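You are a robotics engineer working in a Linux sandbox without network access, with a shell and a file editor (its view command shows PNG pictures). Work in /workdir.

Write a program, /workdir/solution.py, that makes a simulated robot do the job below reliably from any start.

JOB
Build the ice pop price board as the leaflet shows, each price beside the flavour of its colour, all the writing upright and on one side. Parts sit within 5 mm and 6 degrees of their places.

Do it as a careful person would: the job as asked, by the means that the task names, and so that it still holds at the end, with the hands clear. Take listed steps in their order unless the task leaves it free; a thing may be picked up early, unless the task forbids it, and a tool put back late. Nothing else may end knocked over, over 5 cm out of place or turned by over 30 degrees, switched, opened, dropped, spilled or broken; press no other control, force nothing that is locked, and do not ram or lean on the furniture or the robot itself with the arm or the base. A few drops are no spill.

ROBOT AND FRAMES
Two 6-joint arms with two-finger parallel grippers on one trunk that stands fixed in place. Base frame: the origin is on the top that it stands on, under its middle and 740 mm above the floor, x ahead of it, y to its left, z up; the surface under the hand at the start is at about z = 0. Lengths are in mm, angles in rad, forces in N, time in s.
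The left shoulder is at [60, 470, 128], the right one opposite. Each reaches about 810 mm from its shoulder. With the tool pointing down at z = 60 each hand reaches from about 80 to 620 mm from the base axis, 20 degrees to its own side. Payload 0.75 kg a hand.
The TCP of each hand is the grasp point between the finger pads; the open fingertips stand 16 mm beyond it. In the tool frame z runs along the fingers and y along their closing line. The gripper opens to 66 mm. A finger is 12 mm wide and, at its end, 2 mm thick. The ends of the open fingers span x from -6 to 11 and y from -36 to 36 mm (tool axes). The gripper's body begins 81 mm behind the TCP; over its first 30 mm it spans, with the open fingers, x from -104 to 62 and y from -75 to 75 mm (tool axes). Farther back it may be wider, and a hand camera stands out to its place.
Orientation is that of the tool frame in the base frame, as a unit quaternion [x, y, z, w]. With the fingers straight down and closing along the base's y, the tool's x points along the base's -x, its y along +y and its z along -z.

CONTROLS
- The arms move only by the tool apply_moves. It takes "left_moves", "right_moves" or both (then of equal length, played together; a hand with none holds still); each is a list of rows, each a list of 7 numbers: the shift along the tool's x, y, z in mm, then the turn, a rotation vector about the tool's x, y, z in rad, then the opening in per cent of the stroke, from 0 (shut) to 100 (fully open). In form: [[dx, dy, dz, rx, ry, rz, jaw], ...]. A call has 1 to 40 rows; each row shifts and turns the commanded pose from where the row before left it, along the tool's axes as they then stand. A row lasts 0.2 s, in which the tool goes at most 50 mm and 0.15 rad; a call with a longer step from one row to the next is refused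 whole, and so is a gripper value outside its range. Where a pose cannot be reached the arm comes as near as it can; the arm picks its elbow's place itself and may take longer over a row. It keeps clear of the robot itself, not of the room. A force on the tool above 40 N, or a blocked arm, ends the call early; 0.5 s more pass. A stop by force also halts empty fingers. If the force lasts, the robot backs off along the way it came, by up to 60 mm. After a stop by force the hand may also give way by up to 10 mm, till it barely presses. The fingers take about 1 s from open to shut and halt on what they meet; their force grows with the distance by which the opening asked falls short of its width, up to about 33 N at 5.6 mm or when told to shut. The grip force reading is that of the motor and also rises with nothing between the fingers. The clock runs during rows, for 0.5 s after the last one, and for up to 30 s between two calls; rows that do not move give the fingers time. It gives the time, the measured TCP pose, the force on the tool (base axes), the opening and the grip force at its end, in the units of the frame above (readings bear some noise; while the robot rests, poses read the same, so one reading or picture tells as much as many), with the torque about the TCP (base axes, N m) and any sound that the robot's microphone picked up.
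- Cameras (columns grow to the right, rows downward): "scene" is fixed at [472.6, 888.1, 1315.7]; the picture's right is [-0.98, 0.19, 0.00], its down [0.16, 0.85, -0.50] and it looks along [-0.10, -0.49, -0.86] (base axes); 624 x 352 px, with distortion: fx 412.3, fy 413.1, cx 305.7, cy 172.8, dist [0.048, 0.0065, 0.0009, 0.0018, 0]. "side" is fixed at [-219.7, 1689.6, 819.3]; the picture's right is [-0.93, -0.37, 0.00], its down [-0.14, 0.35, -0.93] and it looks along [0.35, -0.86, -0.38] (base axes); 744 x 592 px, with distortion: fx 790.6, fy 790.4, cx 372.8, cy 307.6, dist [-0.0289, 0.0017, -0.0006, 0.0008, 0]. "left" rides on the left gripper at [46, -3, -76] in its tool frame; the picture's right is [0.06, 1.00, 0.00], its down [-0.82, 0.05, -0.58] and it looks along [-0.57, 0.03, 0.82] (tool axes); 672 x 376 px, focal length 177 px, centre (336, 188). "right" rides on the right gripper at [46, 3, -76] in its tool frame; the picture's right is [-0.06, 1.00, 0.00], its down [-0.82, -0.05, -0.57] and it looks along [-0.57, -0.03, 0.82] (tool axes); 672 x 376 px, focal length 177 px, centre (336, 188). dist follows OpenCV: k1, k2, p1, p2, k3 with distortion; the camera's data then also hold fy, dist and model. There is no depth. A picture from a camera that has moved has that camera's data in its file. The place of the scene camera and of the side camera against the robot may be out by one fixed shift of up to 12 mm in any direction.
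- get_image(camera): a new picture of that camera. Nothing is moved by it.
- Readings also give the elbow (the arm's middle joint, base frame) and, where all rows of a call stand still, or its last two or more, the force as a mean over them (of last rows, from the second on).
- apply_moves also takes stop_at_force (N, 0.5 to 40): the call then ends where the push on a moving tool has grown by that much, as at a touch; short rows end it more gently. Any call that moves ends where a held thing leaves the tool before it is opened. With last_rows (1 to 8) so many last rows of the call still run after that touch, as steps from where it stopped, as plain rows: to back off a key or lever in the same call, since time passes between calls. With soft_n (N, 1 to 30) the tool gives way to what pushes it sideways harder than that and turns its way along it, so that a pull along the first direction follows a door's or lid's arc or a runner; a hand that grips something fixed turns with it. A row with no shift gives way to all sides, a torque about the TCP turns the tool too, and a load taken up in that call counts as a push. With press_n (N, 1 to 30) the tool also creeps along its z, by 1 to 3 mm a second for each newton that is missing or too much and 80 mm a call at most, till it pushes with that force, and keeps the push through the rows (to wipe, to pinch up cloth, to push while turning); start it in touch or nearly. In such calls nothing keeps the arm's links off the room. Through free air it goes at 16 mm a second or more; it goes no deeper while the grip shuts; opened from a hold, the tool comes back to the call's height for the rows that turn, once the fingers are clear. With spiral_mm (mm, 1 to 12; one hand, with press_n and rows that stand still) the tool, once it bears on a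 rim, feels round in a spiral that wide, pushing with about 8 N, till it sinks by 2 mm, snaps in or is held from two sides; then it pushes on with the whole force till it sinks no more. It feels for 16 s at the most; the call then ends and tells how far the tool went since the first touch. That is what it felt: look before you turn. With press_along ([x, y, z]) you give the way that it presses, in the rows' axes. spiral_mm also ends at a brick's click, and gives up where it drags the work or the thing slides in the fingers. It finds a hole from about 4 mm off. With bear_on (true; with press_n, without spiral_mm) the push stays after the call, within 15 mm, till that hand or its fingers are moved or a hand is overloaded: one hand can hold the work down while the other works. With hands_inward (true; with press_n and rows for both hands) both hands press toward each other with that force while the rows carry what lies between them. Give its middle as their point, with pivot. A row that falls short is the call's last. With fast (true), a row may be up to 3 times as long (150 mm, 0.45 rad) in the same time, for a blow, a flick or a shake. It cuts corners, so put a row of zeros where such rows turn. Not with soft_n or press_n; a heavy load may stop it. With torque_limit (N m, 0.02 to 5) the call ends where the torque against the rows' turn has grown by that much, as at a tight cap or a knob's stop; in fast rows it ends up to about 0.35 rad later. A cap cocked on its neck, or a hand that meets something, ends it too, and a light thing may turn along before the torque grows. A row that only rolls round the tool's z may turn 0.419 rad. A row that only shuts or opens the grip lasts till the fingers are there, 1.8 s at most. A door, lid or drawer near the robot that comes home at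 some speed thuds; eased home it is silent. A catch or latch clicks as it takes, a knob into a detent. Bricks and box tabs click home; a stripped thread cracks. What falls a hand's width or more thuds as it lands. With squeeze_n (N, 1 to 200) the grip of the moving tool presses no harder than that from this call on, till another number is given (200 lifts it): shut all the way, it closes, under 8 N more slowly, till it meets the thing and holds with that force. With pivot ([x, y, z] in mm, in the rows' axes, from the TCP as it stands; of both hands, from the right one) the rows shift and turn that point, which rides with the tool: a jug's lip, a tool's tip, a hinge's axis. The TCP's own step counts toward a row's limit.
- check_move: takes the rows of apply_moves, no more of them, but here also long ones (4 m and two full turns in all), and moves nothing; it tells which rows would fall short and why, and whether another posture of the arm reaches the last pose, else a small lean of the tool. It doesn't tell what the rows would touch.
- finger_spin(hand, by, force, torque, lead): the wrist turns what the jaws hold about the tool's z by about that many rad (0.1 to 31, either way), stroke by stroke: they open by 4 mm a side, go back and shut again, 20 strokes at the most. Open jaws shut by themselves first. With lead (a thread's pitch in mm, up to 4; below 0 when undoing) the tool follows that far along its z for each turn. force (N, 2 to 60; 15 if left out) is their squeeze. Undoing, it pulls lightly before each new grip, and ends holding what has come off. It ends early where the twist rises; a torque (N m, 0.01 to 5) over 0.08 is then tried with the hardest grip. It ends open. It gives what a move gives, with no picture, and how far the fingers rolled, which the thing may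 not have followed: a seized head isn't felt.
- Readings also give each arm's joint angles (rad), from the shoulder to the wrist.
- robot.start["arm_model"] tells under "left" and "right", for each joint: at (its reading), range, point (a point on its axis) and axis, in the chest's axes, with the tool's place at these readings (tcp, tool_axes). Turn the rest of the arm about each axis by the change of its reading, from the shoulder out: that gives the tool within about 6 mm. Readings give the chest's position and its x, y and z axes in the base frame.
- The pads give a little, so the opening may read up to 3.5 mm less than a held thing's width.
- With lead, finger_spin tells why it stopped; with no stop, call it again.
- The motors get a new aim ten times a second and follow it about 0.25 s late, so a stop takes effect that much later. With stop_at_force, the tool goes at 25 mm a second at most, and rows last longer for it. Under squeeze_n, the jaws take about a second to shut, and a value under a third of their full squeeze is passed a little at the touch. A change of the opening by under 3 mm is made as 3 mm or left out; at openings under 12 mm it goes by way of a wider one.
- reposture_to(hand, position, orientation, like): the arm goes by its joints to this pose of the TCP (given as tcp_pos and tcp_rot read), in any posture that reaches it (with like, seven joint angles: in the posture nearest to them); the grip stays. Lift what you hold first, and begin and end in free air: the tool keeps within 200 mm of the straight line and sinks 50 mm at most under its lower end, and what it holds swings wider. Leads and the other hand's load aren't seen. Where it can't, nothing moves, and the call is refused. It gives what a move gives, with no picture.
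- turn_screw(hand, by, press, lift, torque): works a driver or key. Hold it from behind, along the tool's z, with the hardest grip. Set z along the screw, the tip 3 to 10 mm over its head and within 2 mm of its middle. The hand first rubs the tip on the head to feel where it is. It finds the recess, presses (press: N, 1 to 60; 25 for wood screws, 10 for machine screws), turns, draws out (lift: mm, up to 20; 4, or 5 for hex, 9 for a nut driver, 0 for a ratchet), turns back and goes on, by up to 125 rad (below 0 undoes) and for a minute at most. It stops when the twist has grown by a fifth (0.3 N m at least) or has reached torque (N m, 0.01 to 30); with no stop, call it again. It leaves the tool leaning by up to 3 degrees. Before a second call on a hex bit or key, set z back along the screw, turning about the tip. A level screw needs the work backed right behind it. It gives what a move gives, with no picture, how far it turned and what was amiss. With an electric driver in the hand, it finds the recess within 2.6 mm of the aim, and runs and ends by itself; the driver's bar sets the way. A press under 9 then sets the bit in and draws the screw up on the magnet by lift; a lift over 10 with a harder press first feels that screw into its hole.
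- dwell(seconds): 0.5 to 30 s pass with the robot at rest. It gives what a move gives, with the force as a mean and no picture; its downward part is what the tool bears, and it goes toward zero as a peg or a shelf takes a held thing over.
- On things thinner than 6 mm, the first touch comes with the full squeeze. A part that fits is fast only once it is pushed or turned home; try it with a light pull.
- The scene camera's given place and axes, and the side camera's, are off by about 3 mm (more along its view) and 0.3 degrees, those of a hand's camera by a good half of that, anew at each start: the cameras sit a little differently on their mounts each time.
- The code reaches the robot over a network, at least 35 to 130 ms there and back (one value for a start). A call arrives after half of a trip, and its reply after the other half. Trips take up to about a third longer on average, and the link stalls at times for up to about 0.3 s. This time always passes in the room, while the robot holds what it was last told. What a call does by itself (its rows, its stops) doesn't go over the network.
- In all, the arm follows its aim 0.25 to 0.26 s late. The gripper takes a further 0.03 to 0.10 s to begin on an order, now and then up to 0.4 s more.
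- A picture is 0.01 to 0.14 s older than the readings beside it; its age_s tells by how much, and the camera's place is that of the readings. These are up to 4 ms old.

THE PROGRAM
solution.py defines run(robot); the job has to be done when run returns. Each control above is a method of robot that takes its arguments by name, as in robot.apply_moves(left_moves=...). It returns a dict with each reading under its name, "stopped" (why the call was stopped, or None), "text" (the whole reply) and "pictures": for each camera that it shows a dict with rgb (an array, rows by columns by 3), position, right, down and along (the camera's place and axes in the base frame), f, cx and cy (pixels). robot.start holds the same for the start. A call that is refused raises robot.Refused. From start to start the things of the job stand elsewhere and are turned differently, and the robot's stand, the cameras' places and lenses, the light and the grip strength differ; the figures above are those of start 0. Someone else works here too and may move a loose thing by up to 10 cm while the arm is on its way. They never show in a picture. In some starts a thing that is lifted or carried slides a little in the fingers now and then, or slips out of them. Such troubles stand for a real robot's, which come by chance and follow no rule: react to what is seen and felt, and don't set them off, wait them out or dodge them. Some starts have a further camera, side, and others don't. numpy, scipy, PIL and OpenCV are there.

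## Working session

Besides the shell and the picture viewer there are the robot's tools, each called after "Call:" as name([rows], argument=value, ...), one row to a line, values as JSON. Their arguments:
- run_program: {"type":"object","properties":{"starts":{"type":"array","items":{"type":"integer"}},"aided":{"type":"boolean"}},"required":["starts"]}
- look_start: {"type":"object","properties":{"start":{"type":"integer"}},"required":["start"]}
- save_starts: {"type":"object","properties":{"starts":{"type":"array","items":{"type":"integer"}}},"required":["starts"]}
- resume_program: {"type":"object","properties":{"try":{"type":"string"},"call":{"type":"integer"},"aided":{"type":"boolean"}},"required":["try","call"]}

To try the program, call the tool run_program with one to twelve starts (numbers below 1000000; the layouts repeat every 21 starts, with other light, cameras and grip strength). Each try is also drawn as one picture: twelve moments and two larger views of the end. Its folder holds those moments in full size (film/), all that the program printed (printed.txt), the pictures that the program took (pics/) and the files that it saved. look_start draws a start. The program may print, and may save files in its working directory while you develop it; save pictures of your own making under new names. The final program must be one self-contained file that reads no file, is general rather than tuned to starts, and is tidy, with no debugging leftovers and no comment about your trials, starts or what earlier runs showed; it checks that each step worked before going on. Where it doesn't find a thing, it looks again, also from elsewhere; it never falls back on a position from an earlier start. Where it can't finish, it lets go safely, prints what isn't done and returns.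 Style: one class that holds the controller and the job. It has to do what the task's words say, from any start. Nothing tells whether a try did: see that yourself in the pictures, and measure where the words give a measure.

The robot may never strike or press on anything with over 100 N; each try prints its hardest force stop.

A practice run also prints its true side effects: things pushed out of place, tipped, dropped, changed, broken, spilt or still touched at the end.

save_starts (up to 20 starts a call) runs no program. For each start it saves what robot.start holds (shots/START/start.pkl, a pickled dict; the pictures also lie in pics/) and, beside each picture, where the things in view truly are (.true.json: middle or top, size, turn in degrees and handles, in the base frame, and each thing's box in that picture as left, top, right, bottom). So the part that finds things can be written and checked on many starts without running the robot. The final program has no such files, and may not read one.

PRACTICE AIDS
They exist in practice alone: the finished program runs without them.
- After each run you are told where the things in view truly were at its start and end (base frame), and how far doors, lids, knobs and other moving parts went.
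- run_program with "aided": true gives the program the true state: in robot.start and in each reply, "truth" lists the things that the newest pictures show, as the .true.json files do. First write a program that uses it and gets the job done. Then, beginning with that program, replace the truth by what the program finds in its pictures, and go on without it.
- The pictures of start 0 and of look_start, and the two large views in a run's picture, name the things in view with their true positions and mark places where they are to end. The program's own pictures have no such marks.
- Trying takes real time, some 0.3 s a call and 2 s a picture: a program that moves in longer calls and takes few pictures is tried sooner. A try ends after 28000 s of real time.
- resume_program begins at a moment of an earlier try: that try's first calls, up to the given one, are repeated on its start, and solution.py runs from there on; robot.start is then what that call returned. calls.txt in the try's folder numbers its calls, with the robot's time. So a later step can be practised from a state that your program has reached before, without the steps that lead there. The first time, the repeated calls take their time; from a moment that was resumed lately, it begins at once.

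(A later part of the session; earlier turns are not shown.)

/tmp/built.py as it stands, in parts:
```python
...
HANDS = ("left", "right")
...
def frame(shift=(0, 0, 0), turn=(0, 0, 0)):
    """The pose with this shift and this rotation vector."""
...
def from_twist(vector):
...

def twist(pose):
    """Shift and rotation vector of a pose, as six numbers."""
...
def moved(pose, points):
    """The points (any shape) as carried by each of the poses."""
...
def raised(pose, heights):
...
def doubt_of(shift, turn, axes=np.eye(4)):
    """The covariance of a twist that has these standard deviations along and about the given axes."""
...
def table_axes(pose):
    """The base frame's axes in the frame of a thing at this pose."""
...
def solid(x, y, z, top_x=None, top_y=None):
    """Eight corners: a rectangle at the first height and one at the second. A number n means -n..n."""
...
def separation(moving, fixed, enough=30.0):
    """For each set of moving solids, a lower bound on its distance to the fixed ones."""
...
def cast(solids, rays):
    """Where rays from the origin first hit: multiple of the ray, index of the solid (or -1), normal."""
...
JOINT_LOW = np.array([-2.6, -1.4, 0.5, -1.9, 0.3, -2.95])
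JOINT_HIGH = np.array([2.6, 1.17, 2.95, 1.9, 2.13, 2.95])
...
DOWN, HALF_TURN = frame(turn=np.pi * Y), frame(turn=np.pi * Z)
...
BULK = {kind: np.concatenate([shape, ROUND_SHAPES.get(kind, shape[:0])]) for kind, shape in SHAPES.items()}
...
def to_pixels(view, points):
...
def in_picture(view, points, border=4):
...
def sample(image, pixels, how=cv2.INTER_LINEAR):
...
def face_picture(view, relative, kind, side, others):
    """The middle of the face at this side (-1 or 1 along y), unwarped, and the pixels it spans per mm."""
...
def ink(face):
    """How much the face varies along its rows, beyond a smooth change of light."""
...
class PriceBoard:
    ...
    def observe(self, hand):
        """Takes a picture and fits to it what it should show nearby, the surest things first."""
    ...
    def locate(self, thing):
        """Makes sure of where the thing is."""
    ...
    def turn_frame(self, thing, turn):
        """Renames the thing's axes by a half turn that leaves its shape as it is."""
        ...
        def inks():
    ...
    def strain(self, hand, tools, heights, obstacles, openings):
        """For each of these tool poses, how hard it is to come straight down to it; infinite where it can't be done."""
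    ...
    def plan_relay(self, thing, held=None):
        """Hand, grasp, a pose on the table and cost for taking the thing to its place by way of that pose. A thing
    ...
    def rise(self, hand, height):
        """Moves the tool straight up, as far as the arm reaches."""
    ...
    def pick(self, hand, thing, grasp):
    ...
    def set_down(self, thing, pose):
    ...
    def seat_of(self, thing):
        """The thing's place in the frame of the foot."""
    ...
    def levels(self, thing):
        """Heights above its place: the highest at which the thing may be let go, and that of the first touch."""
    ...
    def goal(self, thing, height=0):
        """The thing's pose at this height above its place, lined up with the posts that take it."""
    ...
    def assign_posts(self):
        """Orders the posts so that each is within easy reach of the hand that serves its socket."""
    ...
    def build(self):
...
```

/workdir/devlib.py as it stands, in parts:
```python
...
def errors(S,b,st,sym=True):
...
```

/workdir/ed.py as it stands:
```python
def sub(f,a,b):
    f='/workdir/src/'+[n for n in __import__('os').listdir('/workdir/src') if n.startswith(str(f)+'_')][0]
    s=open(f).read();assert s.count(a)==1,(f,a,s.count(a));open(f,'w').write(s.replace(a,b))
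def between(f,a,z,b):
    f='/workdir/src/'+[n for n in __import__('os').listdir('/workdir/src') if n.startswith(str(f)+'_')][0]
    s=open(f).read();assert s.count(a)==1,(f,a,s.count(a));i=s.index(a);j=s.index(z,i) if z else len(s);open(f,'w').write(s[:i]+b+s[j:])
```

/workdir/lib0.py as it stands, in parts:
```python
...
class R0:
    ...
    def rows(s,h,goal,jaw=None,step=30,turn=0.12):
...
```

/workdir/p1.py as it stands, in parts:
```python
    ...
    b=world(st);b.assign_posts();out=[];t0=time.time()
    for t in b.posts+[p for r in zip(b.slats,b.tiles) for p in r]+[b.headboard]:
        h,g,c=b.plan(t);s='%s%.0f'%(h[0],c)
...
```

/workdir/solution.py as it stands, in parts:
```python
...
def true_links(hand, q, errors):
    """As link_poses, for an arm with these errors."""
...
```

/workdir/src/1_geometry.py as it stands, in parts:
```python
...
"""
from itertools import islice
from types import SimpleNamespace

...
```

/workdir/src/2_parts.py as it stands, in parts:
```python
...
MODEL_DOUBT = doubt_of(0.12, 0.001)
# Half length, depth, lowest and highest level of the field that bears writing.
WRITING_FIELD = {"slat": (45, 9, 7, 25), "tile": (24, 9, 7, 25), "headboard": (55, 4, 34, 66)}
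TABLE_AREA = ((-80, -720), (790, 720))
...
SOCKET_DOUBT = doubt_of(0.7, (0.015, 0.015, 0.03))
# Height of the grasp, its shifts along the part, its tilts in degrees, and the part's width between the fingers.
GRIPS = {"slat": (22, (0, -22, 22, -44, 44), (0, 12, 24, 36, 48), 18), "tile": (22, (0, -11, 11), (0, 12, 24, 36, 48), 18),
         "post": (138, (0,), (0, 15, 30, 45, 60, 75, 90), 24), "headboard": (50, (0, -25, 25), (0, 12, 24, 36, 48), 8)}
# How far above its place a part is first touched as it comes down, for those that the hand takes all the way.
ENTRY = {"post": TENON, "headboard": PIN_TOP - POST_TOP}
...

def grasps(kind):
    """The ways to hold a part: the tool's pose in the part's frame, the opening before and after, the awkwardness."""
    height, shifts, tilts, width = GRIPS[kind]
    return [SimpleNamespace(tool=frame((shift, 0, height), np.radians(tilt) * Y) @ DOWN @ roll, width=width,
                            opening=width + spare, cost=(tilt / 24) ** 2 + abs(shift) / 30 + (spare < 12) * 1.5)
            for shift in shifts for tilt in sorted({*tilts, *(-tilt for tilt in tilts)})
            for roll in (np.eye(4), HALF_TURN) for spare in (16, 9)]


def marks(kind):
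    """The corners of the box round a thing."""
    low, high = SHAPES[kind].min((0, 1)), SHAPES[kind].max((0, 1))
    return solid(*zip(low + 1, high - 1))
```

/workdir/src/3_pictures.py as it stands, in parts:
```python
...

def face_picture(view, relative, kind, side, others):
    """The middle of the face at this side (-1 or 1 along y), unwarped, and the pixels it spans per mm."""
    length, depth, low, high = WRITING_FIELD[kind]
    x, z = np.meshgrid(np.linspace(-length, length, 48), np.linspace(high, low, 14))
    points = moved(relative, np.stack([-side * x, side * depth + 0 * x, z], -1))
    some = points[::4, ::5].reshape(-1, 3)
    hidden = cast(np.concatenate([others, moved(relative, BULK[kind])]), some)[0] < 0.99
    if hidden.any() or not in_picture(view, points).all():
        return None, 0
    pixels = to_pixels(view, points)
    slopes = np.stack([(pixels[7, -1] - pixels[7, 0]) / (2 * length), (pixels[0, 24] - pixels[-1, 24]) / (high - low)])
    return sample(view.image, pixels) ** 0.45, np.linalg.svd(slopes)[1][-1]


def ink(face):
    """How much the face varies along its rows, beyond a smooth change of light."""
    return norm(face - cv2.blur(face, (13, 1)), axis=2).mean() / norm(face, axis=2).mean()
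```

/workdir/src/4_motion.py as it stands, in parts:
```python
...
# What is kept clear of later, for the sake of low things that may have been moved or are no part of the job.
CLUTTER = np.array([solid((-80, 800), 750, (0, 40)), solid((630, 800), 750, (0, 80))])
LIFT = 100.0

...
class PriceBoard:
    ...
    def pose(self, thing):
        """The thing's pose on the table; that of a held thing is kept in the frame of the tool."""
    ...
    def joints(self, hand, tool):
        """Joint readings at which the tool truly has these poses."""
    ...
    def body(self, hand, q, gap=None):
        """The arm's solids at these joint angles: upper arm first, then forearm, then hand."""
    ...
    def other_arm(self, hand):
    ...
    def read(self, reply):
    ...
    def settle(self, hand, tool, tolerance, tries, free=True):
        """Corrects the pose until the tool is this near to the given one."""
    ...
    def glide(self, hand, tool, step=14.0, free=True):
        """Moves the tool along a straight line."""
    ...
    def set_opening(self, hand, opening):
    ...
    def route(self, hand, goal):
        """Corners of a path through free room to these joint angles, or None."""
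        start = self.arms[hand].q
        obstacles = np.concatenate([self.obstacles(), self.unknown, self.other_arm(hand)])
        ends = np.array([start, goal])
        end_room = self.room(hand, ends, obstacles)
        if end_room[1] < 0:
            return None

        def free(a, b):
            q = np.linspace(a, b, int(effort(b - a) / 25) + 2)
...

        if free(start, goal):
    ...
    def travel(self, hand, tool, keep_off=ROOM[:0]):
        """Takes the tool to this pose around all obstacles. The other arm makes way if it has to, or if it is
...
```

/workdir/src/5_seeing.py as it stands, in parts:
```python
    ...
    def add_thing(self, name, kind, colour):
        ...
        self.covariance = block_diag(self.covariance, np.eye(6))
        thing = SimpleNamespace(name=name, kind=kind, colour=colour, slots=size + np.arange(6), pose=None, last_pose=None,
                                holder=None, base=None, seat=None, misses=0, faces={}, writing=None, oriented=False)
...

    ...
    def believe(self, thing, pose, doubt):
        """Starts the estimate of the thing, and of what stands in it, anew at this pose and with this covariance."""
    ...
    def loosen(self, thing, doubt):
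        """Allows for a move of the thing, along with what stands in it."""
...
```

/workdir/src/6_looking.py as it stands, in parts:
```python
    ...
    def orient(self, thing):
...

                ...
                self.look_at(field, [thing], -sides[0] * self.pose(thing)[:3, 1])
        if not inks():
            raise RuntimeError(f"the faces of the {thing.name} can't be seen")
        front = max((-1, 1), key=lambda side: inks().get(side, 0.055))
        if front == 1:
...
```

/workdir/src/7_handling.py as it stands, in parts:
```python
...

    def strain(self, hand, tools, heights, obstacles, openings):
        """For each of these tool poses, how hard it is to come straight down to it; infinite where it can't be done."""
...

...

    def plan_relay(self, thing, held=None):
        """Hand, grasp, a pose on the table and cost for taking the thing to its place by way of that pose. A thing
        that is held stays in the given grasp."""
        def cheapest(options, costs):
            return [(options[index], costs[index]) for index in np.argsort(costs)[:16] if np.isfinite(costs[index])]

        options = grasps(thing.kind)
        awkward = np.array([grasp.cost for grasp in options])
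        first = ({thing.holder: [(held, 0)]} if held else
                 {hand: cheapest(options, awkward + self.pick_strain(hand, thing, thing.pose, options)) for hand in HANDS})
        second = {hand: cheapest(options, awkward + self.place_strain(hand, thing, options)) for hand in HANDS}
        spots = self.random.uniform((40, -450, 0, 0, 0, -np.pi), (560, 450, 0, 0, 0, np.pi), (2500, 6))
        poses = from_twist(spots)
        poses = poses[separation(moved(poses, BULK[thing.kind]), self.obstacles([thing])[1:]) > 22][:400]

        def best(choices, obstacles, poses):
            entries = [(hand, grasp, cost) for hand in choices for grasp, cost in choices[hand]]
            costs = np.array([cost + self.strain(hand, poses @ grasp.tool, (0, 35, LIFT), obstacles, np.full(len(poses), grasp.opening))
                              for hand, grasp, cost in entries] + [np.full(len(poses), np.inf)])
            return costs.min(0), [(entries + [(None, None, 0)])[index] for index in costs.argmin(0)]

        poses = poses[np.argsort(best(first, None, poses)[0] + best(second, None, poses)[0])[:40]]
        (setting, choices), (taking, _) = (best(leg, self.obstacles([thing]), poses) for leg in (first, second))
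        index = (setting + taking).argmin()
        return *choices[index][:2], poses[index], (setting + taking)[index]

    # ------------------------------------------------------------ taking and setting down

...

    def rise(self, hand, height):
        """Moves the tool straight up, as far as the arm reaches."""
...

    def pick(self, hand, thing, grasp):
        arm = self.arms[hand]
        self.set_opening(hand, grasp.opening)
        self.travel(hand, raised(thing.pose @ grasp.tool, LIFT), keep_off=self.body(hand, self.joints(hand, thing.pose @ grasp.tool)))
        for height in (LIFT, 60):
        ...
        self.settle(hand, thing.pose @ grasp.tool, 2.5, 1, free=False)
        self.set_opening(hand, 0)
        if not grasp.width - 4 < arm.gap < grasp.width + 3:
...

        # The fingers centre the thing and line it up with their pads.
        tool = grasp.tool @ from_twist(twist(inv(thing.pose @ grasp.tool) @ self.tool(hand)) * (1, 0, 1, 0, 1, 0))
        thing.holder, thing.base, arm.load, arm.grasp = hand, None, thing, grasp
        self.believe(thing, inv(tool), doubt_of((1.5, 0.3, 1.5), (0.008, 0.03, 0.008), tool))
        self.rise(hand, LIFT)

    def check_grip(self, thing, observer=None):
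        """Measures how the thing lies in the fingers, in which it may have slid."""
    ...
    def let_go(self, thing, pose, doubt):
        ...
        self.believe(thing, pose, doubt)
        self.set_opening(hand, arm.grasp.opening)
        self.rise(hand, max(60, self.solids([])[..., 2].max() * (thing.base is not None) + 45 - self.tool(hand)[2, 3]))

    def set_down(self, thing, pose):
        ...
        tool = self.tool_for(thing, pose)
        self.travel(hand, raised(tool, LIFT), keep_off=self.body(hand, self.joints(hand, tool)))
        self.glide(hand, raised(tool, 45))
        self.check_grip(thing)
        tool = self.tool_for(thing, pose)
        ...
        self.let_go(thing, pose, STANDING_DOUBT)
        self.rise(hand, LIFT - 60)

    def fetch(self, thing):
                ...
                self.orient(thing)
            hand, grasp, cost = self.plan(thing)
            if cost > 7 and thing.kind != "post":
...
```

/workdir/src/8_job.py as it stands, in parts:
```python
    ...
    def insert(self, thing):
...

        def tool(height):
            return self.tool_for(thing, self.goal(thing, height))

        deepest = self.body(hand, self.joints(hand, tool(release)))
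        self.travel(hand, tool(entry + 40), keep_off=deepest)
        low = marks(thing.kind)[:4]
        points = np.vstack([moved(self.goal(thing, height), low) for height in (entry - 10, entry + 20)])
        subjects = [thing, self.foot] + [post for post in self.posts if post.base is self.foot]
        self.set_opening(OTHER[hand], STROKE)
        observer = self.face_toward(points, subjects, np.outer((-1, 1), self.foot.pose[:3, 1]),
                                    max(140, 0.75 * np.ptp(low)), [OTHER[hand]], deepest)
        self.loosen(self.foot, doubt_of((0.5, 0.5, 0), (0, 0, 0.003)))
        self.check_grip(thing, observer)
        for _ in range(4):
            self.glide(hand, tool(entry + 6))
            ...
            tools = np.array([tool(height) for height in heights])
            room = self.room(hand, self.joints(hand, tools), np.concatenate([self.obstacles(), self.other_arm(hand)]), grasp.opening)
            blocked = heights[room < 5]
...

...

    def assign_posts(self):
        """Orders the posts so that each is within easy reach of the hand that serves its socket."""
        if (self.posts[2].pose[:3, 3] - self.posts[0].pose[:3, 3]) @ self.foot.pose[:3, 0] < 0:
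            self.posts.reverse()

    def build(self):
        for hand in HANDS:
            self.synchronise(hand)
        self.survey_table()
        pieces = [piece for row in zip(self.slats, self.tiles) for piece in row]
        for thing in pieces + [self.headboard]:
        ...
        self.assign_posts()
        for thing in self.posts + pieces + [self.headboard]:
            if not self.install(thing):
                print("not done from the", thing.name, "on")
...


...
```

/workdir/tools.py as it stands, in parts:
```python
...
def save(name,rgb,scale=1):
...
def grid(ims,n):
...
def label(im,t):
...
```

```bash
cd /workdir && python - <<'E'
from ed import *
between(2,'# Height of the grasp','# How far above','''# For each kind of part: heights and shifts of the grasp, its greatest tilt in degrees, and the part's width.
GRIPS = {"slat": ((22, 29), (0, -15, 15, -32, 32, -50, 50), 60, 18), "tile": ((22, 29), (0, -11, 11), 60, 18),
         "post": ((138,), (0,), 90, 24), "headboard": ((50,), (0, -25, 25, -50, 50), 72, 8)}
''')
between(2,'def grasps(kind):','def marks','''@cache
def grasps(kind):
    """The ways to hold a part. In its frame: the tool's pose as it holds it, and as it takes it, which may be leaning
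    so that the closing fingers tip the part. Also the opening before and after, and the awkwardness."""
    heights, shifts, steepest, width = GRIPS[kind]
    sides, leans = ((0, 90), (0,)) if kind == "post" else ((0,), (0, -18, 18, -32, 32))
    options = []
    for height, shift, tilt, side, lean, roll, spare in product(
            heights, shifts, np.linspace(-steepest, steepest, 13), sides, leans, (0, np.pi), (16, 9)):
        turn = frame(turn=np.radians(side) * Z) @ frame(turn=np.radians(tilt) * Y) @ DOWN @ frame(turn=roll * Z)
        options.append(SimpleNamespace(
            tool=frame((shift, 0, height)) @ turn, taking=frame((shift, 0, height), np.radians(lean) * X) @ turn,
            width=width + side / 45, opening=width + side / 45 + spare,
            cost=(2.4 * tilt / steepest) ** 2 + abs(shift) / 30 + (height > heights[0]) + abs(lean) / 4 + (spare < 12) * 1.5))
    return options


''')
sub(1,'from itertools import islice\n','from functools import cache\nfrom itertools import islice, permutations, product\n')
sub(4,'solid((630, 800), 750, (0, 80))])\nLIFT = 100.0','solid((630, 800), 750, (0, 80))])\nAPPROACH, LIFT = 60.0, 100.0')
sub(4,'''        obstacles = np.concatenate([self.obstacles(), self.unknown, self.other_arm(hand)])
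        ends = np.array([start, goal])
''','''        ends = np.array([start, goal])
        unknown = [block[None] for block in self.unknown if self.room(hand, ends[1:], block[None])[0] > 0]
        obstacles = np.concatenate([self.obstacles(), self.other_arm(hand)] + unknown)
''')
between(7,'    def strain(self','    def plan_relay','''    def strain(self, hand, tools, heights, costs, obstacles=None, openings=None):
        """Adds to the costs how hard it is to come straight down to each tool pose; infinite where it can't be done."""
        some = np.nonzero(np.isfinite(costs))[0]
        costs = np.array(costs, float)
        if len(some):
            q = self.joints(hand, frame(np.outer(heights, Z))[:, None] @ tools[some])
            spare = np.minimum(q - JOINT_LOW, JOINT_HIGH - q).min((0, 2))
            costs[some] += np.where(spare > 0.04, np.maximum(0.35 - spare, 0) * 8, np.inf)
        for opening in set(openings) if obstacles is not None else ():
            near = np.isfinite(costs[some]) & (openings[some] == opening)
            if near.any():
                room = self.room(hand, q[:, near].reshape(-1, 6), obstacles, opening).reshape(len(heights), -1).min(0)
                costs[some[near]] += np.where(room > 2.5, np.maximum(8 - room, 0) * 0.4, np.inf)
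        return costs

    def pick_strain(self, hand, thing, costs, without=()):
        options = grasps(thing.kind)
        return self.strain(hand, thing.pose @ np.array([grasp.taking for grasp in options]), (0, 15, 35, APPROACH), costs,
                           self.obstacles([thing, *without]), np.array([grasp.opening for grasp in options]))

    def place_strain(self, hand, thing, costs, turn=np.eye(4)):
        options, (release, entry) = grasps(thing.kind), self.levels(thing)
        return self.strain(hand, self.goal(thing) @ turn @ np.array([grasp.tool for grasp in options]),
                           (release, (release + entry) / 2, entry, entry + 25), costs,
                           self.obstacles([thing]), np.array([grasp.opening for grasp in options]))

    def plan(self, thing, without=()):
        """Cost, hand and grasp for taking the thing to its place in one go, and the half turn, if any, by which a
        post's axes have to be renamed for it."""
        options, plans = grasps(thing.kind), []
        for hand in HANDS:
            picking = self.pick_strain(hand, thing, [grasp.cost for grasp in options], without)
            for turn in (np.eye(4), HALF_TURN)[:1 + (thing.kind == "post")]:
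                costs = self.place_strain(hand, thing, picking, turn)
                plans.append((costs.min(), hand, options[costs.argmin()], turn))
        return min(plans, key=lambda plan: plan[0])

''')
between(7,'    def plan_relay','    # ------------------------------------------------------------ taking','''    def plan_relay(self, thing, held=None):
        """Cost, hand, grasp and a pose on the table for taking the thing to its place by way of that pose. A thing
        that is held stays in the given grasp."""
        options = grasps(thing.kind)
        awkward = [grasp.cost for grasp in options]

        def cheapest(hand, costs):
            return [(costs[index], hand, options[index]) for index in np.argsort(costs)[:20] if np.isfinite(costs[index])]

        def best(entries, poses, obstacles=None):
            costs = np.array([self.strain(hand, poses @ grasp.tool, (0, 30, APPROACH), np.full(len(poses), cost), obstacles,
                                          np.full(len(poses), grasp.opening)) for cost, hand, grasp in entries])
            return costs.min(0), [entries[index] for index in costs.argmin(0)]

        first = [(0, thing.holder, held)] if held else sum(
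            (cheapest(hand, self.pick_strain(hand, thing, awkward)) for hand in HANDS), [])
        second = sum((cheapest(hand, self.place_strain(hand, thing, awkward)) for hand in HANDS), [])
        if not first or not second:
            return np.inf, None, None, None
        poses = from_twist(self.random.uniform((40, -450, 0, 0, 0, -np.pi), (560, 450, 0, 0, 0, np.pi), (4000, 6)))
        poses = poses[separation(moved(poses, BULK[thing.kind]), self.obstacles([thing])[1:]) > 22][:500]
        poses = poses[np.argsort(best(first, poses)[0] + best(second, poses)[0])[:40]]
        (setting, entries), (taking, _) = (best(leg, poses, self.obstacles([thing])) for leg in (first, second))
        index = (setting + taking).argmin()
        return (setting + taking)[index], *entries[index][1:], poses[index]

''')
between(7,'        self.travel(hand, raised(thing.pose @ grasp.tool, LIFT)','        self.set_opening(hand, 0)','''
        def tool(height):
            return raised(thing.pose @ grasp.taking, height)

        self.travel(hand, tool(APPROACH), keep_off=self.body(hand, self.joints(hand, tool(0))))
        self.loosen(thing, doubt_of((1, 1, 0), (0, 0, 0.01), table_axes(thing.pose)))
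        if thing.name not in self.observe(hand).confirmed:
            thing.misses += 1
            raise RuntimeError(f"the {thing.name} isn't where it was")
        self.glide(hand, tool(34))
        self.settle(hand, tool(34), 1.8, 3)
        self.glide(hand, tool(0), free=False)
        self.settle(hand, tool(0), 2.5, 1, free=False)
''')
sub(7,'''        tool = grasp.tool @ from_twist(twist(inv(thing.pose @ grasp.tool) @ self.tool(hand)) * (1, 0, 1, 0, 1, 0))
''','''        hold = grasp.tool @ from_twist(twist(inv(tool(0)) @ self.tool(hand)) * (1, 0, 1, 0, 1, 0))
''')
sub(7,'self.believe(thing, inv(tool), doubt_of((1.5, 0.3, 1.5), (0.008, 0.03, 0.008), tool))','self.believe(thing, inv(hold), doubt_of((1.5, 0.3, 1.5), (0.008, 0.03, 0.008), hold))')
sub(7,'''        self.travel(hand, raised(tool, LIFT), keep_off=self.body(hand, self.joints(hand, tool)))
        self.glide(hand, raised(tool, 45))
''','''        self.travel(hand, raised(tool, APPROACH), keep_off=self.body(hand, self.joints(hand, tool)))
''')
sub(7,'        self.rise(hand, LIFT - 60)\n','')
between(7,'            hand, grasp, cost = self.plan(thing)',None,'''            cost, hand, grasp, turn = self.plan(thing)
            if cost > 8 and thing.kind != "post":
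                relay_cost, relay_hand, relay_grasp, spot = self.plan_relay(thing)
                if relay_cost + 5 < cost:
                    self.pick(relay_hand, thing, relay_grasp)
                    self.set_down(thing, spot)
                    self.locate(thing)
                    continue
            if np.isfinite(cost):
                self.pick(hand, thing, grasp)
                self.turn_frame(thing, turn)
                return
        raise RuntimeError(f"no grasp takes the {thing.name} to its place")

''')
sub(8,'tool(entry + 40)','tool(entry + 25)')
between(8,'    def assign_posts','    def build','''    def assign_posts(self):
        """Orders the posts so that each is within easy reach of a hand that serves its socket."""
        costs, posts = np.zeros((3, 3)), self.posts
        for shift in range(3):
            self.posts = posts[-shift:] + posts[:-shift]
            for socket, post in enumerate(self.posts):
                costs[posts.index(post), socket] = min(self.plan(post, without=posts)[0], 99)
        self.posts = [posts[index] for index in min(permutations(range(3)), key=lambda order: norm(costs[order, range(3)]))]

''')
sub(8,'''        for thing in self.posts + pieces + [self.headboard]:
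''','''        waiting = self.posts + pieces + [self.headboard]
        while waiting:
            posts = [thing for thing in waiting if thing.kind == "post" and thing.pose is not None]
            thing = min(posts, key=lambda post: self.plan(post)[0]) if posts else waiting[0]
            waiting = [other for other in waiting if other is not thing]
''')
s=open('src/5_seeing.py').read()
s=s.replace('thing = SimpleNamespace(name=name,','thing = SimpleNamespace(name=name,');open('src/5_seeing.py','w').write(s)
s=open('p1.py').read()
s=s[:s.index("    for t in b.posts+[p")]+'''    W=b.posts+[p for r in zip(b.slats,b.tiles) for p in r]+[b.headboard]
    while W:
        ps=[t for t in W if t.kind=='post'];t=min(ps,key=lambda p:b.plan(p)[0]) if ps else W[0];W=[o for o in W if o is not t]
        c,h,g,_=b.plan(t);s='%s%.0f'%(h[0],c)
        if t.kind=='post':s+='(%s%.0f)'%('yx'[g.width>25],np.degrees(np.arccos(-g.tool[2,2])))
        if c>8 and t.kind!='post':
            c,h,g,P=b.plan_relay(t);s+='/%s%.0f'%((h or'-')[0],c)
        out.append(s);t.pose=b.foot.pose@b.seat_of(t);t.base=b.foot
    print(st,'%.0fs'%(time.time()-t0),*out)
'''
open('p1.py','w').write(s)
E
export OMP_NUM_THREADS=1 OPENBLAS_NUM_THREADS=1; (python p1.py $(seq 0 9) > /tmp/a.txt 2>&1 & python p1.py $(seq 10 19) > /tmp/b.txt 2>&1; wait); cut -c1-300 /tmp/a.txt /tmp/b.txt
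```

```text
0 11s l1(y30) l1(y45) r3(x60) l1 r2 l1 r4 l1 r2 l1 r2 l1 r3 r2
1 10s l1(x30) r1(y30) l1(x45) l2 r1 l1 r1 l1 r1 l1 r1 l1 r1 r1
2 10s r1(y30) l1(x45) l2(x45) l1 r2 l1 r2 l2 r2 l1 r2 l1 r2 r2
3 17s r0(x15) r1(y30) r3(y45) l4 r5 l7 r5 r1 l4 linf/l2 l2 l10/l2 r5 r14/r1
4 11s l1(x30) r1(x45) l2(y45) l1 r2 l1 r1 l1 linf/r8 l1 r1 l1 r1 r8/r1
5 11s r0(x0) r0(x15) r1(y30) r2 r1 l2 r1 l3 r1 l2 r2 l2 r1 r1
6 11s r1(x30) l1(y45) r1(x45) r2 r1 l3 r3 l2 r1 l12/l3 r1 l2 r1 r1
7 13s r1(y30) r1(y45) l1(x45) l2 r4 l3 l6 l3 l2 l2 l4 l2 linf/r2 r1
8 10s r1(y30) l1(x45) r3(x60) r2 r1 l2 r1 l3 r1 l2 r4 l2 r1 linf/-inf
9 11s l0(y0) l0(y15) r1(y45) l4 r2 r6 r2 l1 r2 l1 r2 l1 r2 r3
10 10s l0(y0) l1(y15) r1(y30) l1 r1 l1 r1 l1 r1 l1 r1 l1 r5 r3
11 18s r0(x15) r1(y30) l1(x45) r2 r1 linf/l2 r2 r6 r1 linf/l2 r1 linf/l2 r1 r1
12 19s r1(x30) r1(x45) r3(y60) r2 r3 linf/l4 r2 r5 r2 l12/l2 r2 l12/l2 r2 r0
13 11s r1(y15) l1(x30) r1(y30) l2 r1 l2 r1 l2 r1 l2 r1 l2 r2 r1
14 12s r0(x15) r1(y30) r1(y45) r3 r5 l6 r5 l10/l2 r3 l4 r4 l5 r3 r0
15 21s r1(x30) r2(y45) l3(x60) l19/l2 r1 r11/l2 r1 r10/l2 r1 l12/l2 r1 l10/l2 r1 r0
16 13s r0(x15) r0(x15) r1(x30) l3 r1 l3 r1 r2 r8/r4 linf/l2 r1 l3 r1 r0
17 13s r0(y0) r0(x15) r1(x30) r1 r1 l3 r2 l3 r1 linf/l2 r2 l4 r2 r0
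18 12s r1(y30) l1(x30) l1(x45) l2 r3 l2 r3 l2 r9/r2 l8/l2 r3 l2 r3 r8/r0
19 17s l1(x30) r1(x45) l2(y45) l10/l2 r4 l7 r3 r14/l2 r3 l7 r3 l15/l2 r4 r2
```

```bash
cd /workdir && python - <<'E'
from ed import *
between(2,'@cache\ndef grasps','def marks','''@cache
def grasps(kind):
    """The ways to hold a part. In its frame: the tool's pose as it holds it, and as it takes it, which may be leaning
    so that the closing fingers tip the part, and the way that it comes from. Also the opening before and after."""
    heights, shifts, steepest, width = GRIPS[kind]
    sides, leans = ((0, 90), (0,)) if kind == "post" else ((0,), (0, -16, 16, -30, 30, -45, 45))
    options = []
    for height, shift, tilt, side, lean, roll, wide in product(
            heights, shifts, np.linspace(-steepest, steepest, 13), sides, leans, (0, np.pi), (True, False)):
        turn = frame(turn=np.radians(side) * Z) @ frame(turn=np.radians(tilt) * Y) @ DOWN @ frame(turn=roll * Z)
        leaning = frame((shift, 0, height), np.radians(lean) * X)
        options.append(SimpleNamespace(
            tool=frame((shift, 0, height)) @ turn, taking=leaning @ turn, way=leaning[:3, 2], width=width + side / 45,
            opening=width + side / 45 + ((46 if wide else 22) if lean else (16 if wide else 9)),
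            cost=(2.4 * tilt / steepest) ** 2 + abs(shift) / 30 + (height > heights[0]) + abs(lean) / 4))
    return options


''')
between(7,'    def strain(self','    def plan(self','''    def strain(self, hand, tools, heights, costs, obstacles=None, openings=None, ways=Z):
        """Adds to the costs how hard it is to come straight down to each tool pose; infinite where it can't be done."""
        some = np.nonzero(np.isfinite(costs))[0]
        costs = np.array(costs, float)
        if len(some):
            q = self.joints(hand, frame(np.multiply.outer(heights, (ways + np.zeros((len(tools), 3)))[some])) @ tools[some])
            spare = np.minimum(q - JOINT_LOW, JOINT_HIGH - q).min((0, 2))
            costs[some] += np.where(spare > 0.04, np.maximum(0.35 - spare, 0) * 8, np.inf)
        for opening in set(openings) if obstacles is not None else ():
            near = np.isfinite(costs[some]) & (openings[some] == opening)
            if near.any():
                room = self.room(hand, q[:, near].reshape(-1, 6), obstacles, opening).reshape(len(heights), -1).min(0)
                costs[some[near]] += np.where(room > 2.5, np.maximum(8 - room, 0) * 0.4, np.inf)
        return costs

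    def pick_strain(self, hand, thing, costs, without=()):
        options = grasps(thing.kind)
        return self.strain(hand, thing.pose @ np.array([grasp.taking for grasp in options]), (0, 15, 35, APPROACH), costs,
                           self.obstacles(without), np.array([grasp.opening for grasp in options]),
                           np.array([grasp.way for grasp in options]) @ thing.pose[:3, :3].T)

    def place_strain(self, hand, thing, costs, turn=np.eye(4)):
        options, (release, entry) = grasps(thing.kind), self.levels(thing)
        return self.strain(hand, self.goal(thing) @ turn @ np.array([grasp.tool for grasp in options]),
                           (release, (release + entry) / 2, entry, entry + 25), costs,
                           self.obstacles([thing]), np.array([grasp.width + 9 for grasp in options]))

''')
sub(7,'np.full(len(poses), grasp.opening))','np.full(len(poses), grasp.width + 16))')
sub(7,'return raised(thing.pose @ grasp.taking, height)','return thing.pose @ frame(height * grasp.way) @ grasp.taking')
between(7,'    def rise(self','    def pick(','''    def rise(self, hand, height, way=Z):
        """Moves the tool straight up, or along the given way, as far as the arm reaches."""
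        tools = frame(np.outer(np.linspace(0, height, 11), way)) @ self.tool(hand)
        q = self.joints(hand, tools)
        reached = np.cumprod(((q > JOINT_LOW - 0.1) & (q < JOINT_HIGH + 0.03)).all(1)).sum()
        self.glide(hand, tools[max(0, reached - 1)], free=False)

''')
sub(7,'''        thing.holder, thing.base, arm.load''','''        way = thing.pose[:3, :3] @ grasp.way
        thing.holder, thing.base, arm.load''')
sub(7,'''        self.rise(hand, LIFT)

''','''        self.rise(hand, LIFT, way)

''')
sub(7,'self.set_opening(hand, arm.grasp.opening)','self.set_opening(hand, arm.grasp.width + 14)')
sub(8,'self.other_arm(hand)]), grasp.opening)','self.other_arm(hand)]), grasp.width + 14)')
E
cat > src/dev.py <<'E'


# ======== development logging
import pickle, time, os, traceback
LOG = open('log.txt', 'w', buffering=1)
def f1(v, n=1): return ' '.join('%.*f' % (n, x) for x in np.ravel(v))
def tw(P): e = twist(P); return f1(e[:3]) + ' | ' + f1(np.degrees(e[3:]))
class Wrap:
    def __init__(s, r): s.r = r; s.start = r.start; s.Refused = r.Refused; s.n = 0; s.t = 0; s.last = r.start
    def __getattr__(s, k):
        def call(**a):
            s.n += 1; o = getattr(s.r, k)(**a); s.t = o.get('time', s.t)
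            if 'left_tcp_pos' in o: s.last = o
            if o.get('stopped') or o.get('heard'): LOG.write('   !! call %d %s %s\n' % (s.n, o.get('stopped'), o.get('heard')))
            if k == 'get_image': s.rgb = o['pictures'][a['camera']]['rgb']
            return o
        return call
class Dev(PriceBoard):
    depth = 0; npic = 0; fits = None
    def log(s, *a): LOG.write('%5.0f c%d %s%s\n' % (s.robot.t, s.robot.n, ' ' * s.depth, ' '.join(map(str, a))))
    def picture(s, hand):
        v = super().picture(hand); s.npic += 1; v.n = s.npic; v.rgb = s.robot.rgb; return v
    def match(s, view, thing, doubt=0):
        f = super().match(view, thing, doubt)
        if f is not None and s.fits is not None: s.fits.append((thing, f))
        return f
    def state(s):
        ix = lambda t: None if t is None else [x.name for x in s.things].index(t.name)
        return dict(cov=s.covariance.astype(np.float32), arms={h: {**vars(a), 'load': ix(a.load), 'errors': a.errors.copy()} for h, a in s.arms.items()},
                    things=[{**vars(t), 'base': ix(t.base), 'faces': dict(t.faces)} for t in s.things], posts=[ix(p) for p in s.posts])
    def observe(s, hand):
        s.fits = []; before = s.state(); v = super().observe(hand); fits, s.fits = s.fits, None
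        im = cv2.resize(v.rgb, None, fx=2, fy=2, interpolation=cv2.INTER_CUBIC)
        for t, f in fits:
            for u, m, o in zip(f.edges.pixels, f.matched, f.edges.outline):
                cv2.circle(im, tuple(np.rint(((u + .5) * 2 - .5) * 16).astype(int)), 12, ((0, 255, 255) if f.good else (255, 160, 0)) if m else (255, 0, 0) if o else (128, 0, 255), -1, cv2.LINE_AA, 4)
        cv2.imwrite('o%03d.jpg' % v.n, im[..., ::-1], [1, 88])
        if KEEP: pickle.dump(dict(state=before, hand=hand, q=v.q, gap=v.gap, png=cv2.imencode('.png', v.rgb)[1], focal=v.focal, centre=v.centre), open('s%03d.pkl' % v.n, 'wb'))
        short = lambda t: ''.join(w[0] for w in t.name.split()) if ' ' in t.name else t.name[:4]
        s.log('pic', v.n, hand, 'ok', sum(f.good for t, f in fits), 'bad', *['%s:%.2f/%.0f/%.0f' % (short(t), f.support, f.size, f.change @ np.linalg.solve(f.prior, f.change)) for t, f in fits if not f.good],
              *['HELD %.2f/%.0f d %s' % (f.support, f.size, tw(from_twist(f.change))) for t, f in fits if t.holder])
        return v
    def follow(s, hand, path, slack=0.002, free=True):
        super().follow(hand, path, slack, free)
        if len(path) < 12:
            T = true_links(hand, path[-1], s.arms[hand].errors)[2]; N = s.tool(hand); e = s.foot.pose[:3, :3].T @ (N[:3, 3] - T[:3, 3]) if s.foot.pose is not None else [0]
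            s.log('  mv', hand[0], len(path), 'z %.0f miss' % N[2, 3], f1(e), '| %.1f' % np.degrees(norm(twist(inv(T) @ N)[3:])), 'F', f1(s.robot.last[hand + '_contact_force'], 0))
    def check_grip(s, thing, observer=None):
        super().check_grip(thing, observer); a = s.arms[thing.holder]
        s.log('grip', tw(inv(a.grasp.tool) @ inv(thing.pose)), 'gap %.1f' % a.gap, 'to goal', tw(inv(s.goal(thing, s.height(thing))) @ s.pose(thing)), 'h %.1f' % s.height(thing))
    def is_seated(s, thing):
        s.log('SEAT', thing.name, tw(inv(s.foot.pose @ s.seat_of(thing)) @ thing.pose)); return super().is_seated(thing)
    def orient(s, thing):
        super().orient(thing); s.log('faces', thing.name, {k: (round(v[0], 2), round(float(ink(v[1])), 3)) for k, v in thing.faces.items()}, tw(thing.pose))
def traced(name):
    inner = getattr(Dev, name)
    def f(s, *a, **k):
        s.log(name.upper(), *[getattr(x, 'name', x if isinstance(x, str) else tw(x.tool) + ' lean %.0f open %.0f' % (np.degrees(np.arcsin(x.way[1])), x.opening) if hasattr(x, 'way') else '') for x in a]); s.depth += 1
        try: return inner(s, *a, **k)
        except RuntimeError as e: s.log('TROUBLE', e); raise
        finally: s.depth -= 1
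    setattr(Dev, name, f)
for n in 'install pick insert set_down seek survey_table let_go withdraw'.split(): traced(n)
KEEP = True
def run(robot):
    b = Dev(Wrap(robot)); t0 = time.process_time()
    try: b.build()
    except Exception: print(traceback.format_exc()[-700:])
    b.log('END cpu %.0f' % (time.process_time() - t0), 'pics', b.npic)
E
cat > mk.py <<'E'
import glob,sys
src=''.join(open(f).read() for f in sorted(glob.glob('/workdir/src/[0-9]_*.py')))
if 'final' not in sys.argv: src+=open('/workdir/src/dev.py').read()
for f in sys.argv[1:]:
    if f.endswith('.py'): src+=open(f).read()
compile(src,'s','exec');open('/workdir/solution.py','w').write(src);print(len(src.splitlines()),'lines')
E
export OMP_NUM_THREADS=1 OPENBLAS_NUM_THREADS=1; (python p1.py 0 4 8 > /tmp/a.txt 2>&1 & python p1.py 12 19 > /tmp/b.txt 2>&1; wait); cut -c1-300 /tmp/a.txt /tmp/b.txt; python mk.py; python -m pyflakes solution.py 2>&1 | head
```

```text
0 18s l1(y30) l1(y45) r3(x60) l1 r2 l1 r4 l1 r2 l1 r2 l1 r3 r2
4 19s l1(x30) r1(x45) l2(y45) l1 r2 l1 r1 l1 linf/r8 l1 r1 l1 r1 r8/r1
8 17s r1(y30) l1(x45) r3(x60) r2 r1 l2 r1 l3 r1 l2 r3 l2 r1 linf/-inf
12 32s r1(x30) r1(y45) r3(y60) r2 r3 linf/l4 r2 r5 r2 linf/l2 r2 linf/l2 r2 r0
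19 27s l1(x30) r1(x45) l2(y45) l11/l2 r4 l8 r3 l15/l2 r3 l8 r3 l15/l2 r4 r2
1557 lines
python3.13: No module named pyflakes
```

Call:
run_program(starts=[5])

```text
start 5: the program ran to its end; ended at 185 s after 94 calls; force stops 0; side effects: none; picture: runs/007_start5/film.png
truly, at the start (base frame, mm): price board foot middle [334.0, -68.0, 20.0], turned -85.0 degrees; grooved post middle [462.0, -70.0, 110.0], turned -90.0 degrees; grooved post middle [463.0, -140.0, 110.0], turned -90.0 degrees; grooved post middle [463.0, -210.0, 110.0], turned -90.0 degrees; coconut slat middle [294.0, 226.0, 16.0], turned -123.0 degrees; white price tile middle [397.0, -431.0, 16.0], turned -93.0 degrees; strawberry slat middle [484.0, 192.0, 16.0], turned -73.0 degrees; pink price tile middle [202.0, -518.0, 16.0], turned 89.0 degrees; mango slat middle [173.0, 291.0, 16.0], turned 89.0 degrees; yellow price tile middle [204.0, -115.0, 16.0], turned 127.0 degrees; chocolate slat middle [395.0, 208.0, 16.0], turned -99.0 degrees; brown price tile middle [113.0, -189.0, 16.0], turned -60.0 degrees; lime slat middle [193.0, 69.0, 16.0], turned -74.0 degrees; green price tile middle [402.0, -305.0, 16.0], turned -55.0 degrees; headboard middle [561.0, -178.0, 39.0], turned -102.0 degrees; post block middle [463.0, -140.0, 19.0], turned -90.0 degrees
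truly, at the end (base frame, mm): price board foot middle [334.0, -68.0, 20.0], turned -85.0 degrees; grooved post middle [462.0, -70.0, 110.0], turned -90.0 degrees; grooved post middle [463.0, -140.0, 110.0], turned -90.0 degrees; grooved post middle [463.0, -210.0, 110.0], turned -90.0 degrees; coconut slat middle [294.0, 226.0, 16.0], turned -123.0 degrees; white price tile middle [397.0, -431.0, 16.0], turned -93.0 degrees; strawberry slat middle [484.0, 192.0, 16.0], turned -73.0 degrees; pink price tile middle [202.0, -518.0, 16.0], turned 89.0 degrees; mango slat middle [173.0, 291.0, 16.0], turned 89.0 degrees; yellow price tile middle [204.0, -115.0, 16.0], turned 127.0 degrees; chocolate slat middle [395.0, 208.0, 16.0], turned -99.0 degrees; brown price tile middle [113.0, -189.0, 16.0], turned -60.0 degrees; lime slat middle [193.0, 69.0, 16.0], turned -74.0 degrees; green price tile middle [402.0, -305.0, 16.0], turned -55.0 degrees; headboard middle [561.0, -178.0, 39.0], turned -102.0 degrees; post block middle [463.0, -140.0, 19.0], turned -90.0 degrees
Traceback (most recent call last):
  File "solution.py", line 1555, in run
    try: b.build()
         ~~~~~~~^^
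  File "solution.py", line 1474, in build
    self.orient(thing)
    ~~~~~~~~~~~^^^^^^^
  File "solution.py", line 1542, in orient
    super().orient(thing); s.log('faces', thing.name, {k: (round(v[0], 2), round(float(ink(v[1])), 3)) for k, v in thing.faces.items()}, tw(thing.pose))
    ~~~~~~~~~~~~~~^^^^^^^
  File "solution.py", line 1185, in orient
    raise RuntimeError(f"the faces of the {thing.name} can't be seen")
RuntimeError: the faces of the headboard can't be seen
```

```bash
cd /workdir && cut -c1-150 runs/007_start5/log.txt | grep -v ' mv '
```

```text
    2 c2 SURVEY_TABLE
   98 c52 pic 23 left ok 5 bad
   98 c52 faces green slat {-1: (np.float64(0.61), 0.183)} 196.4 67.2 0.0 | 0.0 -0.0 -75.4
  101 c54 pic 24 right ok 5 bad
  104 c56 pic 25 right ok 6 bad foot:0.60/62/2
  104 c56 faces green tile {-1: (np.float64(1.04), 0.266)} 402.7 -311.2 -0.0 | 0.0 -0.0 -55.6
  108 c58 pic 26 left ok 3 bad
  108 c58 faces brown slat {-1: (np.float64(1.1), 0.315)} 402.4 203.8 -0.0 | 0.0 -0.0 -99.5
  113 c60 pic 27 right ok 1 bad
  116 c62 pic 28 right ok 1 bad
  125 c64 pic 29 right ok 2 bad foot:0.50/21/3
  125 c64 faces brown tile {1: (np.float64(1.05), 0.023), -1: (np.float64(0.98), 0.363)} 112.8 -190.2 0.0 | -0.0 -0.0 -60.4
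  128 c66 pic 30 left ok 5 bad foot:0.16/22/5
  136 c68 pic 31 left ok 3 bad
  136 c68 faces yellow slat {1: (np.float64(0.81), 0.01), -1: (np.float64(0.95), 0.227)} 180.1 290.7 0.0 | 0.0 -0.0 88.4
  139 c70 pic 32 right ok 7 bad
  143 c72 pic 33 left ok 8 bad
  143 c72 faces yellow tile {1: (np.float64(0.57), 0.006), -1: (np.float64(0.81), 0.231)} 205.3 -117.1 0.0 | -0.0 -0.0 125.7
  148 c74 pic 34 left ok 2 bad
  148 c74 faces pink slat {-1: (np.float64(0.62), 0.134)} 490.2 187.1 -0.0 | 0.1 -0.0 -73.3
  154 c76 pic 35 right ok 1 bad
  156 c78 pic 36 right ok 1 bad
  156 c78 faces pink tile {-1: (np.float64(0.9), 0.18)} 197.0 -522.7 0.0 | -0.0 0.0 88.6
  159 c80 pic 37 left ok 6 bad
  159 c80 faces white slat {-1: (np.float64(0.48), 0.148)} 301.5 224.0 -0.0 | 0.1 -0.1 -124.0
  161 c82 pic 38 right ok 2 bad
  166 c84 pic 39 right ok 3 bad gt:0.44/35/3
  166 c84 faces white tile {-1: (np.float64(0.83), 0.231)} 394.1 -437.1 -0.0 | 0.1 -0.1 -93.5
  169 c86 pic 40 right ok 2 bad p1:0.52/16/2
  175 c88 pic 41 right ok 6 bad
  179 c90 pic 42 right ok 7 bad
  183 c92 pic 43 left ok 8 bad
  185 c94 pic 44 left ok 8 bad
  185 c94 END cpu 30 pics 44
```

```bash
cd /workdir && cat > sh.py <<'E'
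# sh.py run pic[,pic..] [scale] [x0,y0,x1,y1 in 2x pixels]
import sys,cv2,glob,numpy as np
from tools import *
d=glob.glob('runs/'+sys.argv[1])[0];k=float(sys.argv[3]) if len(sys.argv)>3 else .5;ims=[]
for n in sys.argv[2].split(','):
    im=cv2.imread(d+'/o%03d.jpg'%int(n))[...,::-1]
    if len(sys.argv)>4:
        a=list(map(int,sys.argv[4].split(',')));im=im[a[1]:a[3],a[0]:a[2]]
    ims.append(label(cv2.resize(im,None,fx=k,fy=k,interpolation=cv2.INTER_AREA if k<1 else cv2.INTER_CUBIC),n))
save('g',grid(ims,min(len(ims),max(1,1500//ims[0].shape[1]))))
E
python sh.py 007_start5 41,42,43,25
```

```text
(no output)
```

View /workdir/v/g.png

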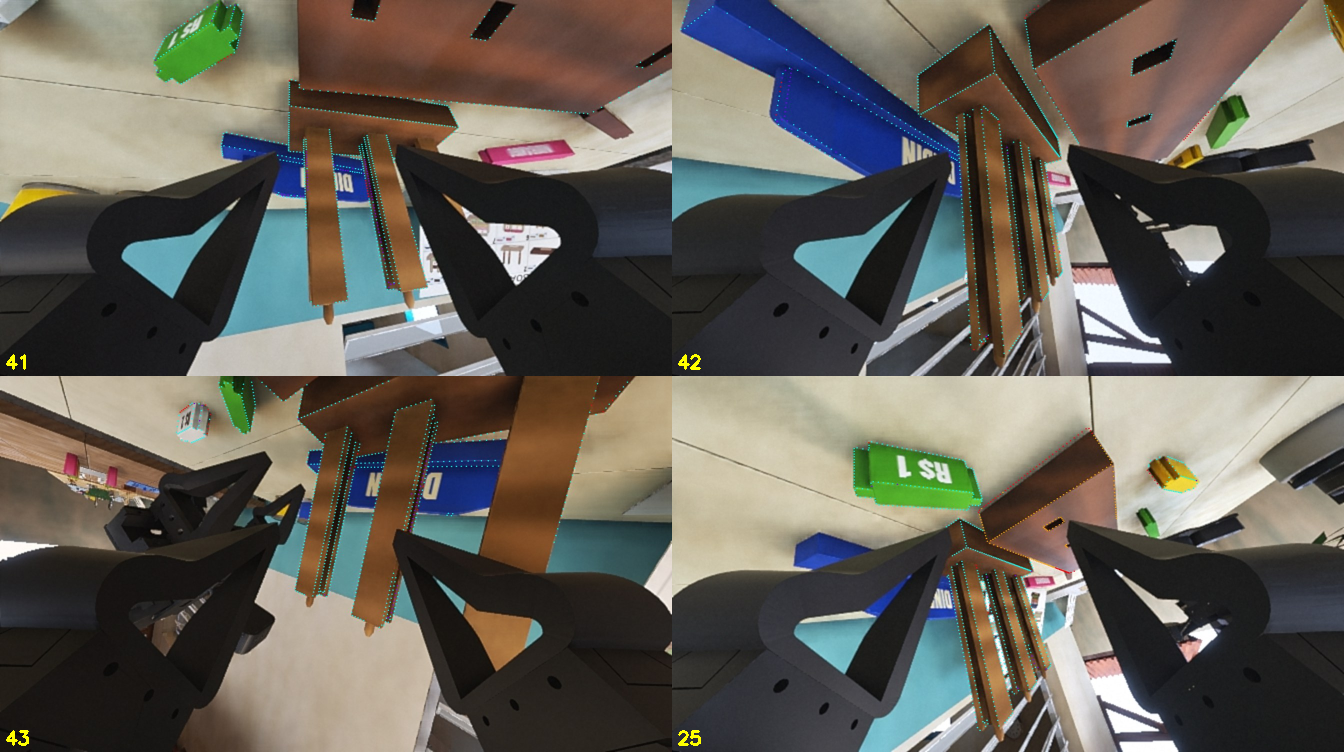

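```bash
cd /workdir && python - <<'E'
from ed import *
sub(2,'''# Half length, depth, lowest and highest level of the field that bears writing.
WRITING_FIELD = {"slat": (45, 9, 7, 25), "tile": (24, 9, 7, 25), "headboard": (55, 4, 34, 66)}''','''# Half length, depth, lowest and highest level of the middle of the writing.
WRITING_FIELD = {"slat": (24, 9, 7, 25), "tile": (21, 9, 7, 25), "headboard": (48, 4, 34, 66)}''')
between(3,'def face_picture',None,'''def face_picture(view, relative, kind, side, others):
    """The middle of the face at this side (-1 or 1 along y), unwarped and with NaN where it is hidden, and its
    sharpness: the pixels that it spans per mm, less for what is hidden."""
    length, depth, low, high = WRITING_FIELD[kind]
    x, z = np.meshgrid(np.linspace(-length, length, 40), np.linspace(high, low, 16))
    points = moved(relative, np.stack([-side * x, side * depth + 0 * x, z], -1))
    some = points[::5]
    hidden = cast(np.concatenate([others, moved(relative, BULK[kind])]), some.reshape(-1, 3))[0] < 0.99
    hidden = grey_dilation((hidden.reshape(some.shape[:2]) | ~in_picture(view, some)).any(0), 7)
    if hidden.mean() > 0.65:
        return None, 0
    pixels = to_pixels(view, points)
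    slopes = np.stack([(pixels[8, -1] - pixels[8, 0]) / (2 * length), (pixels[0, 20] - pixels[-1, 20]) / (high - low)])
    face = np.where(hidden[:, None], np.nan, sample(view.image, pixels) ** 0.45)
    return face, np.linalg.svd(slopes)[1][-1] * np.sqrt(1 - hidden.mean())


def ink(face):
    """How much the face varies along its rows."""
    return np.nanmean(norm(face[:, 2:] - face[:, :-2], axis=2)) / np.nanmean(norm(face, axis=2))


''')
sub(6,'''        if not inks():
            raise RuntimeError(f"the faces of the {thing.name} can't be seen")
''','''        if not inks():
            return
''')
sub(7,'''                self.orient(thing)
''','''                self.orient(thing)
                if not thing.oriented:
                    raise RuntimeError(f"the faces of the {thing.name} can't be seen")
''')
E
sed -i 's/round(v\[0\], 2)/round(float(v[0]), 2)/' src/dev.py; python mk.py
```

```text
1562 lines
```

Call:
run_program(starts=[5])

```text
start 5: the program ran to its end; ended at 405 s after 225 calls; force stops 0; side effects: none; picture: runs/008_start5/film.png
truly, at the start (base frame, mm): price board foot middle [334.0, -68.0, 20.0], turned -85.0 degrees; grooved post middle [462.0, -70.0, 110.0], turned -90.0 degrees; grooved post middle [463.0, -140.0, 110.0], turned -90.0 degrees; grooved post middle [463.0, -210.0, 110.0], turned -90.0 degrees; coconut slat middle [294.0, 226.0, 16.0], turned -123.0 degrees; white price tile middle [397.0, -431.0, 16.0], turned -93.0 degrees; strawberry slat middle [484.0, 192.0, 16.0], turned -73.0 degrees; pink price tile middle [202.0, -518.0, 16.0], turned 89.0 degrees; mango slat middle [173.0, 291.0, 16.0], turned 89.0 degrees; yellow price tile middle [204.0, -115.0, 16.0], turned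 127.0 degrees; chocolate slat middle [395.0, 208.0, 16.0], turned -99.0 degrees; brown price tile middle [113.0, -189.0, 16.0], turned -60.0 degrees; lime slat middle [193.0, 69.0, 16.0], turned -74.0 degrees; green price tile middle [402.0, -305.0, 16.0], turned -55.0 degrees; headboard middle [561.0, -178.0, 39.0], turned -102.0 degrees; post block middle [463.0, -140.0, 19.0], turned -90.0 degrees
truly, at the end (base frame, mm): price board foot middle [334.0, -68.0, 20.0], turned -85.0 degrees; grooved post middle [323.0, 63.0, 113.0], turned -85.0 degrees; grooved post middle [345.0, -199.0, 113.0], turned -86.0 degrees; grooved post middle [338.0, -112.0, 113.0], turned 95.0 degrees; coconut slat middle [294.0, 226.0, 16.0], turned -123.0 degrees; white price tile middle [397.0, -431.0, 16.0], turned -93.0 degrees; strawberry slat middle [484.0, 192.0, 16.0], turned -73.0 degrees; pink price tile middle [202.0, -518.0, 16.0], turned 89.0 degrees; mango slat middle [173.0, 291.0, 16.0], turned 89.0 degrees; yellow price tile middle [204.0, -115.0, 16.0], turned 127.0 degrees; chocolate slat middle [395.0, 208.0, 16.0], turned -99.0 degrees; brown price tile middle [113.0, -189.0, 16.0], turned -60.0 degrees; lime slat middle [330.0, -25.0, 56.0], turned -85.0 degrees; green price tile middle [342.0, -156.0, 56.0], turned -85.0 degrees; headboard middle [561.0, -178.0, 39.0], turned -102.0 degrees; post block middle [463.0, -140.0, 19.0], turned -90.0 degrees
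no free way for the left arm
no free way for the left arm
no free way for the left arm
not done from the brown slat on
```

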